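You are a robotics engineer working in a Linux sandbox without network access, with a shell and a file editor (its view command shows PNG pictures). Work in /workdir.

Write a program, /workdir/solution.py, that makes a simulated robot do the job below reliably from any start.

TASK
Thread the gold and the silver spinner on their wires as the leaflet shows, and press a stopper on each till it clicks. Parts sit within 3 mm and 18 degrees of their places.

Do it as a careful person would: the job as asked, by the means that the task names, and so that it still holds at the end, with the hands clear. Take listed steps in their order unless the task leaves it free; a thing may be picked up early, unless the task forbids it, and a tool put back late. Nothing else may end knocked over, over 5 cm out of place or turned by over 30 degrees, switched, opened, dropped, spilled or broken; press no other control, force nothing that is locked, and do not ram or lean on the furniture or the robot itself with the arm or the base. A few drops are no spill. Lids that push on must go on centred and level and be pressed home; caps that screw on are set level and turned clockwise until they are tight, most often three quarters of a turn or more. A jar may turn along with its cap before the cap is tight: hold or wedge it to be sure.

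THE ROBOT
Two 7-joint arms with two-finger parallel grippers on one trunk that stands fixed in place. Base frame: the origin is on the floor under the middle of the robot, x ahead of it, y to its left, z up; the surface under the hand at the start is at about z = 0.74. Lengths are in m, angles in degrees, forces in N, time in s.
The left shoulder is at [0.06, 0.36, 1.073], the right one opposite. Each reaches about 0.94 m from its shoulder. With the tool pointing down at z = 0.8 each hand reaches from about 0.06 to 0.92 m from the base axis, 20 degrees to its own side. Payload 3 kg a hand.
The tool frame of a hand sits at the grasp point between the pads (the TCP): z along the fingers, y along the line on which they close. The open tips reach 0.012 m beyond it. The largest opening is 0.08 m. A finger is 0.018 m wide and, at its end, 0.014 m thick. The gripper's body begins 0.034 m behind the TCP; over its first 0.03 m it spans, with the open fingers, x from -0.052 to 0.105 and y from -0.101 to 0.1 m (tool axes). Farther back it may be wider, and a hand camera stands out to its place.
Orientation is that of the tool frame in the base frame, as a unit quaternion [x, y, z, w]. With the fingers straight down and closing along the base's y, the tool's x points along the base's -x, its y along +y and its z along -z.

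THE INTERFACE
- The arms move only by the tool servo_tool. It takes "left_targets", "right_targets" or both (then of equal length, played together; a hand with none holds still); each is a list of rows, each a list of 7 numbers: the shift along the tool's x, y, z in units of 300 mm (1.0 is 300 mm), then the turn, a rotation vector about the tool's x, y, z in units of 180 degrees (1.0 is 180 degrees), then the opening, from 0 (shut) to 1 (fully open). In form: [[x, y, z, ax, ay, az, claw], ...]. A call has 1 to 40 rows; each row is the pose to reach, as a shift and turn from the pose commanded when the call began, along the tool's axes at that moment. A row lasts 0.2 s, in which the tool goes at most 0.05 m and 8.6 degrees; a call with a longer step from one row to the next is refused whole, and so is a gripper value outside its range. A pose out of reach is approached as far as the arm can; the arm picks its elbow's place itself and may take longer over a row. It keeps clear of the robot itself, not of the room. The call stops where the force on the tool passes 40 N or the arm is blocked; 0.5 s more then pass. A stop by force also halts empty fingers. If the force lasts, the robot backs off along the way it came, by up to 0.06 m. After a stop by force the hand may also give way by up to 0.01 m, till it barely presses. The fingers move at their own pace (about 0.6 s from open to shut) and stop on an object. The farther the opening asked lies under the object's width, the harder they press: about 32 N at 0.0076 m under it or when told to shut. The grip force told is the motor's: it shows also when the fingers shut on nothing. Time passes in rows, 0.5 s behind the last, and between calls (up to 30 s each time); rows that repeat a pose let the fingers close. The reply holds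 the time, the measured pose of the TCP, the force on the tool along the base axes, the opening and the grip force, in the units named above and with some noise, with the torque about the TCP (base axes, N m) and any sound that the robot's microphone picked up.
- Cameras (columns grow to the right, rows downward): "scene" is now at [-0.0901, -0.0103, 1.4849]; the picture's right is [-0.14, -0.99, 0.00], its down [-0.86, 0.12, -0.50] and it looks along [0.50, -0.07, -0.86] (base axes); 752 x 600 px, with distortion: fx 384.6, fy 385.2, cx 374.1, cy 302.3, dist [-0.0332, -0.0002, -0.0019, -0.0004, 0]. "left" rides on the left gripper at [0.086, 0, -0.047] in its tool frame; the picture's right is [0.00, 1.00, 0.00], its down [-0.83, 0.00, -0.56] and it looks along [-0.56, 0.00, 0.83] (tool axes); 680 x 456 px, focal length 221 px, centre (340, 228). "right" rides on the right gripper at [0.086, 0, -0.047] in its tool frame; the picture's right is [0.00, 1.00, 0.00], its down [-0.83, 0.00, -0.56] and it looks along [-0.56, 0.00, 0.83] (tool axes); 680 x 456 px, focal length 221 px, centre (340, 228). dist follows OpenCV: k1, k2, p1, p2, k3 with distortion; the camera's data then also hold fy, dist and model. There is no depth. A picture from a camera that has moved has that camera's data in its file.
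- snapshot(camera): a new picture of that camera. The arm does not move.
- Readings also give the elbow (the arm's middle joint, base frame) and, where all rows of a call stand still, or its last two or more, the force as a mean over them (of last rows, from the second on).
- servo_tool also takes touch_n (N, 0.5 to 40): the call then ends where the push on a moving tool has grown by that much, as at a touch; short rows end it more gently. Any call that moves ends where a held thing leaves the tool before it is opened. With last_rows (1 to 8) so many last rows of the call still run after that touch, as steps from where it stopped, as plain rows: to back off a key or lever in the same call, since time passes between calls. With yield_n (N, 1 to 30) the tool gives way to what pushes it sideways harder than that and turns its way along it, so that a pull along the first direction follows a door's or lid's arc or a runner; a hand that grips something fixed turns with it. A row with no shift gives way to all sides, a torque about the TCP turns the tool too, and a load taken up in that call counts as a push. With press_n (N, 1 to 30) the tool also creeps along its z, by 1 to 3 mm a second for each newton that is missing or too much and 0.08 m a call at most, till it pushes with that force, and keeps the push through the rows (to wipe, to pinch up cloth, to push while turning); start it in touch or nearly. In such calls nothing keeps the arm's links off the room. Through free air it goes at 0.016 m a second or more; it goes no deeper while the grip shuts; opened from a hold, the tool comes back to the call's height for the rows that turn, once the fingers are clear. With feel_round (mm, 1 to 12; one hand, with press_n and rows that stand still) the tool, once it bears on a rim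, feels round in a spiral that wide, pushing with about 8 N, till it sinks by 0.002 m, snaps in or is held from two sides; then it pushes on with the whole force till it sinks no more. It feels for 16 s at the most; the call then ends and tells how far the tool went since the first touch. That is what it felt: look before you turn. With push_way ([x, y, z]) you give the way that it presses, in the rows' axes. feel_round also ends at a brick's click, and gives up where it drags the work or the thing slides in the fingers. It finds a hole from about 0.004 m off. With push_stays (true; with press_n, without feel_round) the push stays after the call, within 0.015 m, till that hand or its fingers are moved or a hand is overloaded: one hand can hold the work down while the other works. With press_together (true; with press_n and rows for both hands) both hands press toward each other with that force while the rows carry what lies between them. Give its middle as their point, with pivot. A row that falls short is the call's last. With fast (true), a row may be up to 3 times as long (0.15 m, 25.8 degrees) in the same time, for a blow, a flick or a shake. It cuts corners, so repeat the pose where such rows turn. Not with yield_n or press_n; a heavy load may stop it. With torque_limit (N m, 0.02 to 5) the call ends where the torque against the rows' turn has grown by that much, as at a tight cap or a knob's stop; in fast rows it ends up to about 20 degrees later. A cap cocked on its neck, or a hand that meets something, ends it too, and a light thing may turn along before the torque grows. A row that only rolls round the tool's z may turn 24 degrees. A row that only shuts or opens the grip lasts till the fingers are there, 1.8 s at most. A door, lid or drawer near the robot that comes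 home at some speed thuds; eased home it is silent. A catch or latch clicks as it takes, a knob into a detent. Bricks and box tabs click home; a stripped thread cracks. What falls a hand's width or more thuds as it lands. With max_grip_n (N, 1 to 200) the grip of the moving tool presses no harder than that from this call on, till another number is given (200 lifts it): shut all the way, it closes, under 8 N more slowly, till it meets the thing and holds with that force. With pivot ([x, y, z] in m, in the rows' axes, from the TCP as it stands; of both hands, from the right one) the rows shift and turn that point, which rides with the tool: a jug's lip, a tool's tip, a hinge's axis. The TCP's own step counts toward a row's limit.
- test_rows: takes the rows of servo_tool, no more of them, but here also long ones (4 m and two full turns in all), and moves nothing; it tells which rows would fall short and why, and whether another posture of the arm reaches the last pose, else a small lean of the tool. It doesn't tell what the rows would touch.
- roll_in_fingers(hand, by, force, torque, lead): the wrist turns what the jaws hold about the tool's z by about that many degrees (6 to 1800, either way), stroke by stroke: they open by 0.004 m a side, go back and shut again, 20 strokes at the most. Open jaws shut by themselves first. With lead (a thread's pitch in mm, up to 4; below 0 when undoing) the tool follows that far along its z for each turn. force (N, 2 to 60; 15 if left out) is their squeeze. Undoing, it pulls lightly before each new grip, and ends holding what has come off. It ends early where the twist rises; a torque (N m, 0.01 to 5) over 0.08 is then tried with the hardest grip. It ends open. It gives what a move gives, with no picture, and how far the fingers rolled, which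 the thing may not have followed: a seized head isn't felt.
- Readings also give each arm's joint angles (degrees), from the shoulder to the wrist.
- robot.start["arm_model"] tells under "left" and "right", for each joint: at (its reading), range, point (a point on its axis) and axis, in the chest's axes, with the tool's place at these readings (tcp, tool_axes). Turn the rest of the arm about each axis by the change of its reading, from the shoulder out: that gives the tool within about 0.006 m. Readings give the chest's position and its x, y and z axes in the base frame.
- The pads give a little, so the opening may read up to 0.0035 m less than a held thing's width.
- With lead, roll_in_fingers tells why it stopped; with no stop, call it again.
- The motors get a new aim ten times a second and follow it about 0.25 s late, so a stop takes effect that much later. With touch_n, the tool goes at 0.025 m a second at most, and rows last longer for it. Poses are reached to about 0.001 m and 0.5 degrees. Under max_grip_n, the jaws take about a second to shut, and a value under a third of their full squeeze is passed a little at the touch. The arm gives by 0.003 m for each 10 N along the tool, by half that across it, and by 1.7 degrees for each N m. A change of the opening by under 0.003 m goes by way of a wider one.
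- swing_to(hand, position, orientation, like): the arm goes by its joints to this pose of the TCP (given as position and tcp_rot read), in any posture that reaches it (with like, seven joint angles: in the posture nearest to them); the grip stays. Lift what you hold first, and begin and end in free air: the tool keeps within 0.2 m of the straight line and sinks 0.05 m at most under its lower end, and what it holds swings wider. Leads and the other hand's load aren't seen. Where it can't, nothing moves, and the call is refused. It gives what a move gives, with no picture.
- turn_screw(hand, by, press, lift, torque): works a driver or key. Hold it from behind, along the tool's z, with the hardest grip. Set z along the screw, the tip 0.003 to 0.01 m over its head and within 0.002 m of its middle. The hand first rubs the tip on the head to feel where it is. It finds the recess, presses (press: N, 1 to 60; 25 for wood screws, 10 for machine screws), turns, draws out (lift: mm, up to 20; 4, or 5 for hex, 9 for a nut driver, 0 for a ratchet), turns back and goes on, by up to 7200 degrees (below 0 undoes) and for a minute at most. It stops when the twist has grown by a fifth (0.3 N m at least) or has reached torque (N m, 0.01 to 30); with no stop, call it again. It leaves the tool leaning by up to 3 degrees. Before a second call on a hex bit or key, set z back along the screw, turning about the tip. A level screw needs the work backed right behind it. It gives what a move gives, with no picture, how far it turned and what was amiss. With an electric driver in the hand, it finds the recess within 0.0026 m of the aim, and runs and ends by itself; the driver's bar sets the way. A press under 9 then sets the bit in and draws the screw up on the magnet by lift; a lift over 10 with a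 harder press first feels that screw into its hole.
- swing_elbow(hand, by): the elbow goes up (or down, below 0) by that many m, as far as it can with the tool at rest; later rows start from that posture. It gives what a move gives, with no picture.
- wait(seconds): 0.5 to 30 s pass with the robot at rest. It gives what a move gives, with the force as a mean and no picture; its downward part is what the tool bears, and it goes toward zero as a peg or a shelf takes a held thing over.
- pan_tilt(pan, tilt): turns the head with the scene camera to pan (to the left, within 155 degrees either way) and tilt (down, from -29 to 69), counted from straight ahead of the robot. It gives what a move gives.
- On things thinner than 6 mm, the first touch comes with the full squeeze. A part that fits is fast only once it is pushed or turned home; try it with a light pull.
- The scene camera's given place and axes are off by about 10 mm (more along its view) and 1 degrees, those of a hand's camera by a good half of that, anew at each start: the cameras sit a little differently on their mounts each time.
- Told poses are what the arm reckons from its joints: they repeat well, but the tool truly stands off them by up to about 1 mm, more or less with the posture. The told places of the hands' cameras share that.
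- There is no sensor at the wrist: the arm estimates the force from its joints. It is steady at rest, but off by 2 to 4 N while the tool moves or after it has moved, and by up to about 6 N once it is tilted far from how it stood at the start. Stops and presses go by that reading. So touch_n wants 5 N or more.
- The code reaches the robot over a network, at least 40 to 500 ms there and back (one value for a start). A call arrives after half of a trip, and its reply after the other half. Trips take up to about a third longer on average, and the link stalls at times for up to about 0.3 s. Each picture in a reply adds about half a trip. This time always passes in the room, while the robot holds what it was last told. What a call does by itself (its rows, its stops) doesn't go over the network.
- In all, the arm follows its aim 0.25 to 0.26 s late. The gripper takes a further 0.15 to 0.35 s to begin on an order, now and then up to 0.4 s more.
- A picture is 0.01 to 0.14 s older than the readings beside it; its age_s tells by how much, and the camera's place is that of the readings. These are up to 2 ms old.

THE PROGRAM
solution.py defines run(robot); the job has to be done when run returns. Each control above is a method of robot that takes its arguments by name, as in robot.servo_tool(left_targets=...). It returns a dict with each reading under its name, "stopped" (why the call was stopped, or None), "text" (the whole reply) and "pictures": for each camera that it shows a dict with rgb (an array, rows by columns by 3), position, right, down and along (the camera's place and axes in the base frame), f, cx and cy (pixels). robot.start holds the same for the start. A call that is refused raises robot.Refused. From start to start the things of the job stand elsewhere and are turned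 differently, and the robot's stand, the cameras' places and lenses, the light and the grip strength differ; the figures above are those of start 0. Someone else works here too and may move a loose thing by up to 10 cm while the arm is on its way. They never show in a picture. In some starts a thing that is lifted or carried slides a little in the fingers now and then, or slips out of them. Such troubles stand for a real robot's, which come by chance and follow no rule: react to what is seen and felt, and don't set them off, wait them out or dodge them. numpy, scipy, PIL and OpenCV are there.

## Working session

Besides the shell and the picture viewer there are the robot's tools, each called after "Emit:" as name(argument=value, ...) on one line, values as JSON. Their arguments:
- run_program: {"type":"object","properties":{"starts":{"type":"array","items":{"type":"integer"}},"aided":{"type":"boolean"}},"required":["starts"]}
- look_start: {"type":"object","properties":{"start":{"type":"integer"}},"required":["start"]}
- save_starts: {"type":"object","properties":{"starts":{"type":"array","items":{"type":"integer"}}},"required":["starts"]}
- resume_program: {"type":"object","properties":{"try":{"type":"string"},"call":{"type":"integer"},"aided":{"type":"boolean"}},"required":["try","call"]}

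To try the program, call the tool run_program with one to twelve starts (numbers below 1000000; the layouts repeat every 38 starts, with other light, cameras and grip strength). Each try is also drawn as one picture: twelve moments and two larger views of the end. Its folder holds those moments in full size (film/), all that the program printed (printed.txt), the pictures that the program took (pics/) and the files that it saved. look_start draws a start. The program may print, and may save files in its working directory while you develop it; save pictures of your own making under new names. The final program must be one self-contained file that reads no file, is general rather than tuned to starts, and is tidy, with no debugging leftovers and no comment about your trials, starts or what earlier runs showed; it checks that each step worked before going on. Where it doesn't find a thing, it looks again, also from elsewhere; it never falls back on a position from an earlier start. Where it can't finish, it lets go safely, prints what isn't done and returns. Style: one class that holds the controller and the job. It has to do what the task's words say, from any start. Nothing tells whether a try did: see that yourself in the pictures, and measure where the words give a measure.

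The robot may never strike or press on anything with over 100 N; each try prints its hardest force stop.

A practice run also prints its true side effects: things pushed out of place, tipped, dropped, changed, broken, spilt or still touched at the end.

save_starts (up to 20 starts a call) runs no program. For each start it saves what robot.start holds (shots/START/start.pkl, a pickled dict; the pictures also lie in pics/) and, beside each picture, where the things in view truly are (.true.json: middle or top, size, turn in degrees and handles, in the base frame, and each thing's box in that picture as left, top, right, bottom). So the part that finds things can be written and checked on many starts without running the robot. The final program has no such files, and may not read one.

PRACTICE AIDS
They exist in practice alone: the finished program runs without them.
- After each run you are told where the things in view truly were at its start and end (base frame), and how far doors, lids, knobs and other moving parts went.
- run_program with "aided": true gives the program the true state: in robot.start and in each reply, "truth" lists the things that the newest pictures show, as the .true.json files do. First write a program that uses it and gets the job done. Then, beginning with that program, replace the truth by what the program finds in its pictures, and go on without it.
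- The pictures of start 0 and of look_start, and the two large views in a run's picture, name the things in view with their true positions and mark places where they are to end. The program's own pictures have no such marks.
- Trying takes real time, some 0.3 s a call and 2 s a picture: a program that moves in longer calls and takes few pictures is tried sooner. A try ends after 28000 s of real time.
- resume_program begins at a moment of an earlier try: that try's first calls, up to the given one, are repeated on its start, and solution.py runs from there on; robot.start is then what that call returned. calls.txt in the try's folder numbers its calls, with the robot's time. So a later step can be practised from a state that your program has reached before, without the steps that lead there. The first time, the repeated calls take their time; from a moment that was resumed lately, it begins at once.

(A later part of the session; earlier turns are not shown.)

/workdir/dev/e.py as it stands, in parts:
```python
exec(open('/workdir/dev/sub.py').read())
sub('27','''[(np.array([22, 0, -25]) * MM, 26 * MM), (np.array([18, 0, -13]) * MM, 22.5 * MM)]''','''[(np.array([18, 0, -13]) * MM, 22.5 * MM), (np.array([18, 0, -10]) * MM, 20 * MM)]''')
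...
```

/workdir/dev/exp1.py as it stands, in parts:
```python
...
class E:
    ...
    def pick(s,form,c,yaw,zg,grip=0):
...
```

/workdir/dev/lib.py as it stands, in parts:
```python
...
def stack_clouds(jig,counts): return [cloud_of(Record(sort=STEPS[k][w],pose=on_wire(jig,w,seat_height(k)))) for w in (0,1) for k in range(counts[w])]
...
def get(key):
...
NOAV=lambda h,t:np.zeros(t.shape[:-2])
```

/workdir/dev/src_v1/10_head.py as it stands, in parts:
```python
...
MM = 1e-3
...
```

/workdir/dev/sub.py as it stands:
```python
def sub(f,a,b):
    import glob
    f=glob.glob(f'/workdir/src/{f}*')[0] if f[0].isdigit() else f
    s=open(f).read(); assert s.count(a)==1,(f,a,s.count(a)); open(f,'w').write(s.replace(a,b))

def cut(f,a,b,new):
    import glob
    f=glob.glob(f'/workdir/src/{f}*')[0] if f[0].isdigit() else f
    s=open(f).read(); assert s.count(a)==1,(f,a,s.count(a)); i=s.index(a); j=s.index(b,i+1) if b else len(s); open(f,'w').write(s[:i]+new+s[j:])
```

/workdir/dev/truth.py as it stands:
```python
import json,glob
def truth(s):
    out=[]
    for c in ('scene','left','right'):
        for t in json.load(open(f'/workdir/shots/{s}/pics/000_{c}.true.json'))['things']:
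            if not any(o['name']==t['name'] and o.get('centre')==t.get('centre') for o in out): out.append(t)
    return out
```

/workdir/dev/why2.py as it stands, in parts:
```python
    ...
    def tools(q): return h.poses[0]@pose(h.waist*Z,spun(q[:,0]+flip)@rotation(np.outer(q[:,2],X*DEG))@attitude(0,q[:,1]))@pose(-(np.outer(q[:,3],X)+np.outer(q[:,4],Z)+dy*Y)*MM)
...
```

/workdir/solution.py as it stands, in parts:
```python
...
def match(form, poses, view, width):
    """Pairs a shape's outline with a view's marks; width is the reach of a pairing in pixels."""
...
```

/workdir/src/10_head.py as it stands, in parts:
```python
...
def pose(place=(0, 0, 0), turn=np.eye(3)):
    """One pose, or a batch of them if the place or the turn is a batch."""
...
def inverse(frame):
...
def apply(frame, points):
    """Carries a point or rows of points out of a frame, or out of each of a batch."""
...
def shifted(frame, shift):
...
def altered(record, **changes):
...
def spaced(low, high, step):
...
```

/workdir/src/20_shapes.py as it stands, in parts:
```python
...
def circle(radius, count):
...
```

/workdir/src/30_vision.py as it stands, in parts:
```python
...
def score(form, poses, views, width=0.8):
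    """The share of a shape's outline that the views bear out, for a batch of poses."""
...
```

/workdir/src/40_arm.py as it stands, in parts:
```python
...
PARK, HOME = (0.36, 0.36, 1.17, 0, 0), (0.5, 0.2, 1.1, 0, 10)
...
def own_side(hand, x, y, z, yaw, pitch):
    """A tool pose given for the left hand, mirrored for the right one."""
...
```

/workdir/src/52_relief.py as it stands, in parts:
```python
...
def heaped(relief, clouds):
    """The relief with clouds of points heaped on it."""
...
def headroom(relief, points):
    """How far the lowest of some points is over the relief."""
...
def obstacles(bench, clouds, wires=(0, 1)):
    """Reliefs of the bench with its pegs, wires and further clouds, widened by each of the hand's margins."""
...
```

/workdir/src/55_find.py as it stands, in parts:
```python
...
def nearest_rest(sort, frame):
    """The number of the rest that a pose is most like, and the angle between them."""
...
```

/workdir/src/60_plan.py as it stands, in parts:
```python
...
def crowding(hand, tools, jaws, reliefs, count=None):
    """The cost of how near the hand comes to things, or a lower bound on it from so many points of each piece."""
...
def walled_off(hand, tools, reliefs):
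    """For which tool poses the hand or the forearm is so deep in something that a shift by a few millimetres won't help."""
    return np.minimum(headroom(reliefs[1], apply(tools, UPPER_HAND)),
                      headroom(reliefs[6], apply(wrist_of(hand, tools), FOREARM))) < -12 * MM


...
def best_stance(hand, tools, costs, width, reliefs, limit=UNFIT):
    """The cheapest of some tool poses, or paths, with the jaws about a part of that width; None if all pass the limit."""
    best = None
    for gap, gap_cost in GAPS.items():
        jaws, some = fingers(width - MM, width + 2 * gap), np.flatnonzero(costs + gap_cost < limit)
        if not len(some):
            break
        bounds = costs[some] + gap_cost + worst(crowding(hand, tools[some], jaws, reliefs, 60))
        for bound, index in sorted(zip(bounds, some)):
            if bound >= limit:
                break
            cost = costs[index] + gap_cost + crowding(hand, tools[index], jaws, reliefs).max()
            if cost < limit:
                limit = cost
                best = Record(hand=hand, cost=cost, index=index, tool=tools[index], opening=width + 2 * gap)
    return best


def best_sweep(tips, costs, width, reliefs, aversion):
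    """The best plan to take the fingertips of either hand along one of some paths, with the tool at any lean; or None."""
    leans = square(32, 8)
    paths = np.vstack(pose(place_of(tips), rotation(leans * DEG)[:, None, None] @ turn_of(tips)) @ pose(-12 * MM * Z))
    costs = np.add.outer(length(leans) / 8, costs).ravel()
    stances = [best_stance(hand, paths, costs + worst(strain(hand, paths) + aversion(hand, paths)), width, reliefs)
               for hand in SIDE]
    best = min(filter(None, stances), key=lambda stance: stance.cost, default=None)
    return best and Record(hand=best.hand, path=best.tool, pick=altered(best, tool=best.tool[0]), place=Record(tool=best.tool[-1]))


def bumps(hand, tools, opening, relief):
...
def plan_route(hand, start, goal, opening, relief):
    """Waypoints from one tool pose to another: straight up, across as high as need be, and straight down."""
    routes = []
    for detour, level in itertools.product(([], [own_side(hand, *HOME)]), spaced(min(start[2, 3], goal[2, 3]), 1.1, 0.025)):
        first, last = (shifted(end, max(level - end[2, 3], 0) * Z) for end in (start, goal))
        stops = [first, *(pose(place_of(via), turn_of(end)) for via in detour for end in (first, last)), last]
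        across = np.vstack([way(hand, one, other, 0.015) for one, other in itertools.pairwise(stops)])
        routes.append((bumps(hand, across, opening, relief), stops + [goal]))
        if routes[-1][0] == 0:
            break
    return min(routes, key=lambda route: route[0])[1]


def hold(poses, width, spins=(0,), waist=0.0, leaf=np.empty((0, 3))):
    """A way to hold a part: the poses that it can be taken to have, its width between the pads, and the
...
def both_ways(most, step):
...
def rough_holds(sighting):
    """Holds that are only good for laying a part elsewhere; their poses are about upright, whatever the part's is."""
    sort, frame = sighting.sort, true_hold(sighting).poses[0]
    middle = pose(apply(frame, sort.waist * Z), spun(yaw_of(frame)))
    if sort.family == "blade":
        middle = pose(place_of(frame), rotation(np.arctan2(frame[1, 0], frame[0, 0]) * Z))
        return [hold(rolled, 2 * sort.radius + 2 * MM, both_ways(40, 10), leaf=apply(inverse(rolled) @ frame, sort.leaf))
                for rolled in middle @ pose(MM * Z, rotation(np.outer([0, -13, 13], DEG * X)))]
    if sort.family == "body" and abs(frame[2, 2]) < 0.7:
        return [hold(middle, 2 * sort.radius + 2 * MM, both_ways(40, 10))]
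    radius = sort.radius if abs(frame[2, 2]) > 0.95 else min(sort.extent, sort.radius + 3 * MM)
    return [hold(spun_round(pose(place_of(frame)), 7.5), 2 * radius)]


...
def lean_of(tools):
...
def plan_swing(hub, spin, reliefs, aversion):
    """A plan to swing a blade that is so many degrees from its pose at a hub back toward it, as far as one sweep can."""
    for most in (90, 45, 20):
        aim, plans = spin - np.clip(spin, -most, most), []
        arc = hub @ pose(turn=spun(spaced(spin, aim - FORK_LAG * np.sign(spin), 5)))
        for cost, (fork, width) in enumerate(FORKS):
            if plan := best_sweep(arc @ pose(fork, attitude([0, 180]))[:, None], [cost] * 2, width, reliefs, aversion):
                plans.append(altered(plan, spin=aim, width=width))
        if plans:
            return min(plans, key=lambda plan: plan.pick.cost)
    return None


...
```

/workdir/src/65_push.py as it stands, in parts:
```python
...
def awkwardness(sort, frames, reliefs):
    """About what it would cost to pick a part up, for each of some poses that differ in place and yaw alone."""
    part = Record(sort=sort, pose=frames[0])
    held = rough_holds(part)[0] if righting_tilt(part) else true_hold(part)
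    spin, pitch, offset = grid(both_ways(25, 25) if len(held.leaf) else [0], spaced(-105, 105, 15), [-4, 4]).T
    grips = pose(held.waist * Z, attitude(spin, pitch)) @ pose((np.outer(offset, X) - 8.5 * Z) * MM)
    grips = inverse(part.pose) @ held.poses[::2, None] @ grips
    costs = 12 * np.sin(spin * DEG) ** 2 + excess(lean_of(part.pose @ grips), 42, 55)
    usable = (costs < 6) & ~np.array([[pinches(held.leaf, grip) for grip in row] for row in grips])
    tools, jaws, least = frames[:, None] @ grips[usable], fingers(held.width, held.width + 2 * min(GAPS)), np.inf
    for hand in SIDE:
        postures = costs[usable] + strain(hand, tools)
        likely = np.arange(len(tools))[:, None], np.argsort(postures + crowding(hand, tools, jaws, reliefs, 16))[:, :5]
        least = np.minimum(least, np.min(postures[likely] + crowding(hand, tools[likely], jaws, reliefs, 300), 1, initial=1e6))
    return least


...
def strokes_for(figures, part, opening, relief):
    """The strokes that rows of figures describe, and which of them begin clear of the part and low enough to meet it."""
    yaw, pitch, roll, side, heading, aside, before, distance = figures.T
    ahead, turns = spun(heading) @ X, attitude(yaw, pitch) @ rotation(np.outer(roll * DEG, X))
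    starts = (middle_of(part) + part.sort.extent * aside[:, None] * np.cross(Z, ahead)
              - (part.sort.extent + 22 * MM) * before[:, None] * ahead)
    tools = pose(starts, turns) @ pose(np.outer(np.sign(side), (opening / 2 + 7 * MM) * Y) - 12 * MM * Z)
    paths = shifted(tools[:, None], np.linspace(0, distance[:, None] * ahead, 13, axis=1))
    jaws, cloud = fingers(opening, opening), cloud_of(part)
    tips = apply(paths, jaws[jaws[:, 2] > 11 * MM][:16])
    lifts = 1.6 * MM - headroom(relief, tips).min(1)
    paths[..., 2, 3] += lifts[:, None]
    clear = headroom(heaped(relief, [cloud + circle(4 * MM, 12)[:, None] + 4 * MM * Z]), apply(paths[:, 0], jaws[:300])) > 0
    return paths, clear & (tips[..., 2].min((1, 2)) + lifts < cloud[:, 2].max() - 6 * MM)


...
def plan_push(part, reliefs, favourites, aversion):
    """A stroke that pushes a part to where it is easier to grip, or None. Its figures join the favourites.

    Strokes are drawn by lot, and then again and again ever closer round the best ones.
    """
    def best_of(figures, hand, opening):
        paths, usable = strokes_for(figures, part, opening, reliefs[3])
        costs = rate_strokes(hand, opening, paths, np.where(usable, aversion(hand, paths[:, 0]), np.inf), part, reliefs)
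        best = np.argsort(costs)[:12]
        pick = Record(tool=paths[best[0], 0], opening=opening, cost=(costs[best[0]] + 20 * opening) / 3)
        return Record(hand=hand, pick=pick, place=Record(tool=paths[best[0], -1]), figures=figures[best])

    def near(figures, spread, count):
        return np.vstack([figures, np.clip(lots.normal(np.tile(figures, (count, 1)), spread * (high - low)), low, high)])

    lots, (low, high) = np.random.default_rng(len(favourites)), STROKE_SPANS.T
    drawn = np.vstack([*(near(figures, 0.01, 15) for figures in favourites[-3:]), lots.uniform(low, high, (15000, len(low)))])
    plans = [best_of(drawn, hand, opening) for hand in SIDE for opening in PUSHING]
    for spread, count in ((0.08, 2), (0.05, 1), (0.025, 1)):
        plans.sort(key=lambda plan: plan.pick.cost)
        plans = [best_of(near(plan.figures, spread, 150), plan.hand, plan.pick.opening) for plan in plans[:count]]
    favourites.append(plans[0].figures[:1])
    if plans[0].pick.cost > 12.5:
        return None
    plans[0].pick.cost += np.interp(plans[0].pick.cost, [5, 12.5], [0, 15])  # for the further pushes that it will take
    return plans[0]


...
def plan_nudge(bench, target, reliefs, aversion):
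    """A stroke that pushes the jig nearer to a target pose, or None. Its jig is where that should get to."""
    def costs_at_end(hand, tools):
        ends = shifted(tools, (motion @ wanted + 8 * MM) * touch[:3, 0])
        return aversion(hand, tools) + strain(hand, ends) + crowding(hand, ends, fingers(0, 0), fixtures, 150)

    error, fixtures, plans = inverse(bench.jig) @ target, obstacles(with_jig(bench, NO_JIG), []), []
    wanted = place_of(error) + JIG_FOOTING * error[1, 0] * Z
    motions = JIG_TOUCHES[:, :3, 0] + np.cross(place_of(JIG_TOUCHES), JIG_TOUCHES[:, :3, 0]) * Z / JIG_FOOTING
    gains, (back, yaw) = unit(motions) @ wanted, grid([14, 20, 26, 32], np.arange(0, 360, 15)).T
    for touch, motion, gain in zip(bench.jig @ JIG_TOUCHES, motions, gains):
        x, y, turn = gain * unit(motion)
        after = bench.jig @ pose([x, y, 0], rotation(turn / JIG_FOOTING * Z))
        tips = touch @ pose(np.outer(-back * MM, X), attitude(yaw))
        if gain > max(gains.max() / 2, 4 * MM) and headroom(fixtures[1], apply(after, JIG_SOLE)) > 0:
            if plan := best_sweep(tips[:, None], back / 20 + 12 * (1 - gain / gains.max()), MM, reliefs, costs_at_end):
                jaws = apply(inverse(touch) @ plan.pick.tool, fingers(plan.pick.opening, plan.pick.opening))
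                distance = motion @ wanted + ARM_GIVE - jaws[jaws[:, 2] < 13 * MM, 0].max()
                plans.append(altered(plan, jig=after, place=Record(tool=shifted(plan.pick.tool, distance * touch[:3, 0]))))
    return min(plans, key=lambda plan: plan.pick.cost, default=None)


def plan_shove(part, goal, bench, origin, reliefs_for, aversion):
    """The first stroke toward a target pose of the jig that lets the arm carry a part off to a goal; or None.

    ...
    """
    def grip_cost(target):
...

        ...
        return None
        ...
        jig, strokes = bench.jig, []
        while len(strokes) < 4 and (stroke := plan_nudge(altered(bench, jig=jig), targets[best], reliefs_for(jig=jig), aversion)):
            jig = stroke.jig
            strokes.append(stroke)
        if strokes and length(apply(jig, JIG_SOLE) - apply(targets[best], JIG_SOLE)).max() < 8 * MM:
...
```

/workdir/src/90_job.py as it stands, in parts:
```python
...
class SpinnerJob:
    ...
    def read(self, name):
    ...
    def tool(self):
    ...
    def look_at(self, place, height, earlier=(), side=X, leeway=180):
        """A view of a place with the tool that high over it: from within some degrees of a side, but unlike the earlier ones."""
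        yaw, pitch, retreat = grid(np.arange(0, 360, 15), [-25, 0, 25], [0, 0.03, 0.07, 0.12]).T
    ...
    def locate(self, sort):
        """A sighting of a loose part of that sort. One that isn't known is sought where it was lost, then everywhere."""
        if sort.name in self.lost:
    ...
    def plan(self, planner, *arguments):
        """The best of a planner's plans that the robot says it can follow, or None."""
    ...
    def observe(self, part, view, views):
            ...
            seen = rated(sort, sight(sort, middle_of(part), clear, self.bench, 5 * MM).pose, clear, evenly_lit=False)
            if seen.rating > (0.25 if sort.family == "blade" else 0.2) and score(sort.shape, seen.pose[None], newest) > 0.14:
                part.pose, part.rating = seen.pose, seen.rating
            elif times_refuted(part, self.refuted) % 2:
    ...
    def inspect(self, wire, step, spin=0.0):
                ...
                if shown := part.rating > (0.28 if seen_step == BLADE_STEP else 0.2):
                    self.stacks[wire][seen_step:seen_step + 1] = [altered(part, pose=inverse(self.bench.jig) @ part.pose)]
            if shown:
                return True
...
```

```bash
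cd /workdir; cat > dev/e1.py <<'EOF'
exec(open('dev/sub.py').read())
sub('60','''is so deep in something that a shift by a few millimetres won't help.''','''is so deep in something that a slight shift won't help.''')
sub('60','''with the jaws about a part of that width; None if all pass the limit.''','''with the jaws about that width; None if all pass the limit.''')
sub('60','''The best plan to take the fingertips of either hand along one of some paths, with the tool at any lean; or None.''','''The best plan to take either hand's fingertips along one of some paths, with the tool at any lean; or None.''')
sub('60','''    return best and Record(hand=best.hand, path=best.tool, pick=altered(best, tool=best.tool[0]), place=Record(tool=best.tool[-1]))
''','''    return best and Record(hand=best.hand, path=best.tool, pick=altered(best, tool=best.tool[0]),
                           place=Record(tool=best.tool[-1]))
''')
sub('60','''    routes = []
    for detour, level in itertools.product(([], [own_side(hand, *HOME)]), spaced(min(start[2, 3], goal[2, 3]), 1.1, 0.025)):
''','''    routes, levels = [], spaced(min(start[2, 3], goal[2, 3]), 1.1, 0.025)
    for detour, level in itertools.product(([], [own_side(hand, *HOME)]), levels):
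''')
sub('60','''        return [hold(rolled, 2 * sort.radius + 2 * MM, both_ways(40, 10), leaf=apply(inverse(rolled) @ frame, sort.leaf))
''','''        return [hold(rolled, 2 * (sort.radius + MM), both_ways(40, 10), leaf=apply(inverse(rolled) @ frame, sort.leaf))
''')
sub('60','''"""A plan to swing a blade that is so many degrees from its pose at a hub back toward it, as far as one sweep can."""''','''"""A plan to swing a blade back toward its pose at a hub, from so many degrees off, as far as one sweep can."""''')
sub('65','''        least = np.minimum(least, np.min(postures[likely] + crowding(hand, tools[likely], jaws, reliefs, 300), 1, initial=1e6))
''','''        totals = postures[likely] + crowding(hand, tools[likely], jaws, reliefs, 300)
        least = np.minimum(least, totals.min(1, initial=1e6))
''')
sub('65','''"""The strokes that rows of figures describe, and which of them begin clear of the part and low enough to meet it."""''','''"""The strokes that rows of figures describe, and which begin clear of the part and low enough to meet it."""''')
sub('65','''    clear = headroom(heaped(relief, [cloud + circle(4 * MM, 12)[:, None] + 4 * MM * Z]), apply(paths[:, 0], jaws[:300])) > 0
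''','''    with_part = heaped(relief, [cloud + circle(4 * MM, 12)[:, None] + 4 * MM * Z])
    clear = headroom(with_part, apply(paths[:, 0], jaws[:300])) > 0
''')
sub('65','''        return np.vstack([figures, np.clip(lots.normal(np.tile(figures, (count, 1)), spread * (high - low)), low, high)])
''','''        scattered = lots.normal(np.tile(figures, (count, 1)), spread * (high - low))
        return np.vstack([figures, np.clip(scattered, low, high)])
''')
sub('65','''    drawn = np.vstack([*(near(figures, 0.01, 15) for figures in favourites[-3:]), lots.uniform(low, high, (15000, len(low)))])
''','''    drawn = np.vstack([*(near(figures, 0.01, 15) for figures in favourites[-3:]),
                       lots.uniform(low, high, (15000, len(low)))])
''')
sub('65','''                plans.append(altered(plan, jig=after, place=Record(tool=shifted(plan.pick.tool, distance * touch[:3, 0]))))
''','''                plan.place.tool = shifted(plan.pick.tool, distance * touch[:3, 0])
                plans.append(altered(plan, jig=after))
''')
sub('65','''        while len(strokes) < 4 and (stroke := plan_nudge(altered(bench, jig=jig), targets[best], reliefs_for(jig=jig), aversion)):
''','''        while len(strokes) < 4 and (stroke := plan_nudge(altered(bench, jig=jig), targets[best],
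                                                         reliefs_for(jig=jig), aversion)):
''')
sub('90','''"""A view of a place with the tool that high over it: from within some degrees of a side, but unlike the earlier ones."""''','''"""A view of a place with the tool that high over it: within some degrees of a side, but unlike earlier ones."""''')
sub('90','''"""A sighting of a loose part of that sort. One that isn't known is sought where it was lost, then everywhere."""''','''"""A sighting of a loose part of that sort. An unknown one is sought where it was lost, then everywhere."""''')
sub('90','''            if seen.rating > (0.25 if sort.family == "blade" else 0.2) and score(sort.shape, seen.pose[None], newest) > 0.14:
''','''            least = 0.25 if sort.family == "blade" else 0.2
            if seen.rating > least and score(sort.shape, seen.pose[None], newest) > 0.14:
''')
sub('90','''                    self.stacks[wire][seen_step:seen_step + 1] = [altered(part, pose=inverse(self.bench.jig) @ part.pose)]
''','''                    part.pose = inverse(self.bench.jig) @ part.pose
                    self.stacks[wire][seen_step:seen_step + 1] = [part]
''')
EOF
python dev/e1.py; awk 'length>120 {print FILENAME": "FNR": "$0}' src/*.py; cat > dev/v44.py <<'EOF'
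exec(open('/workdir/dev/lib.py').read())
for key in sys.argv[1:]:
    b,f,C,cnt=get(key); R=obstacles(b,C+stack_clouds(b.jig,cnt)); t0=time.time()
    p=plan_push(f,R,[],NOAV); print(key,nearest_rest(f.sort,f.pose)[0],p and (p.hand,'%.1f'%p.pick.cost,p.pick.opening,lean_of(p.pick.tool)),'%.0fs'%(time.time()-t0),flush=True)
EOF
export OMP_NUM_THREADS=1; python dev/v44.py h78:gold 8:red 3:gold 3:grey 5:grey h80:grey > /tmp/a.txt 2>&1 & python dev/jig7.py 8:nickel 44; wait; cat /tmp/a.txt; grep -h "plan_push [rl]" runs/02[7-9]*/out.txt runs/03*/out.txt | awk '{print substr($5,2)}' | sort -n | awk '{printf "%s ",$1}'
```

```text
8:nickel ('19.7', array([-18.18,  34.23,   0.  ])) 45s
    right o15 c2.0 lean 0 at [126.   0.  12.] yaw 114 by [ 4. 43.  0.]
    right o15 c7.8 lean 18 at [85. 57. 12.] yaw 160 by [-28.   3.  -0.]
    left o15 c6.4 lean 18 at [-85.  58.  12.] yaw 2 by [-23.   5.  -0.]
   then l c9.7(6.6,0.5) p30>30 w13 o[-3.  9.]
44 ('2.7', array([31.48,  7.01,  0.  ])) 24s
    right o15 c0.9 lean 0 at [ 0. 52. 12.] yaw 13 by [41.  9.  0.]
   then r c1.8(0.2,0.3) p0>0 w12 o[-0.  8.]
h78:gold 2 ('right', '0.7', 0.006, np.float64(2.6589035783630606)) 26s
8:red 0 ('right', '4.9', 0.078, np.float64(25.357748349395926)) 12s
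3:gold 1 ('left', '16.9', 0.006, np.float64(26.996899230982752)) 15s
3:grey 0 ('left', '2.1', 0.006, np.float64(29.24287935341456)) 21s
5:grey 0 None 13s
h80:grey 1 None 7s
0.4 0.5 0.6 0.9 1.0 1.0 1.1 1.3 1.3 1.5 1.5 1.6 1.6 1.6 1.7 1.7 1.8 1.9 1.9 1.9 2.0 2.2 2.2 2.3 2.5 2.5 2.5 2.8 2.9 3.1 3.1 3.3 3.3 3.3 3.3 3.4 3.4 3.5 3.5 3.6 3.7 3.7 4.0 4.0 4.1 4.2 4.4 4.5 4.6 4.6 4.7 4.7 4.7 4.9 4.9 5.0 5.1 5.2 5.2 5.3 5.4 5.6 5.6 5.8 5.8 6.0 6.2 6.2 6.4 6.7 6.7 7.1 7.4 7.6 8.1 8.3 8.4 8.5 8.5 8.8 8.9 9.1 9.1 11.1 11.5 11.7 11.8 12.5 12.9 12.9 13.3 13.4 13.7 13.8 13.8 13.9 14.0 14.3 14.9 14.9 14.9 14.9 15.0 15.6 15.7 16.0 16.2 16.2 16.3 16.7 16.7 16.8 17.1 17.2 17.3 17.8 18.0 18.1 18.1 18.4 18.9 18.9 19.0 20.2 20.5 20.7 21.1 22.2 22.6 22.7 22.8 22.9 23.0 23.2 23.4 23.6 23.8 23.9 24.0 24.3 24.7 24.9 25.3 25.6 25.7 25.7 26.3 26.5 26.6 27.9 28.3 29.2 29.3 29.4 29.5 30.1 30.2 30.4 31.8 33.0 34.4 34.9 35.1 36.2 36.9 37.1 37.3 37.9 38.3 38.6 38.7 38.7 40.1 40.8 41.1 41.1 41.7 43.0 44.4 44.7 45.3 46.3 46.7 46.8 47.0 47.1 47.6 47.8 47.8 48.0 48.1 48.9 49.1 
```

```bash
cd /workdir; cat src/*.py dev/trace.py > solution.py; python - <<'EOF'
import glob,re
R={}
for d in sorted(glob.glob('runs/02[6-9]_*')+glob.glob('runs/03*_*')):
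    m=re.match(r'runs/(\d+)_start(\d+)',d)
    try: e=[l for l in open(d+'/out.txt') if ' END ' in l][-1]
    except Exception: continue
    R.setdefault(int(m[2])%38,[]).append(m[1]+('+' if '[7, 7]' in e else '-'))
for k in range(38): print(k,' '.join(R.get(k,[])),end=' | ')
EOF
python -c "import solution"
```

```text
0 031+ | 1 028+ | 2 031- | 3 026- 028- 030+ | 4 031- | 5 028- 030+ | 6 026- 028- 031+ | 7 031+ | 8 029- 030+ 030- 031- | 9 027+ | 10 027+ | 11 031+ | 12 027+ | 13 026- 031+ | 14 027+ | 15 026- 028+ | 16 031+ | 17 027+ | 18 027+ | 19 027+ | 20 031+ | 21 026- 027+ | 22 031+ | 23 027+ | 24 028+ | 25 027+ 028+ | 26  | 27  | 28  | 29 027+ | 30 028+ | 31 028+ | 32 028+ | 33 028+ | 34 028+ | 35 031+ | 36 027+ | 37 026- | 
```

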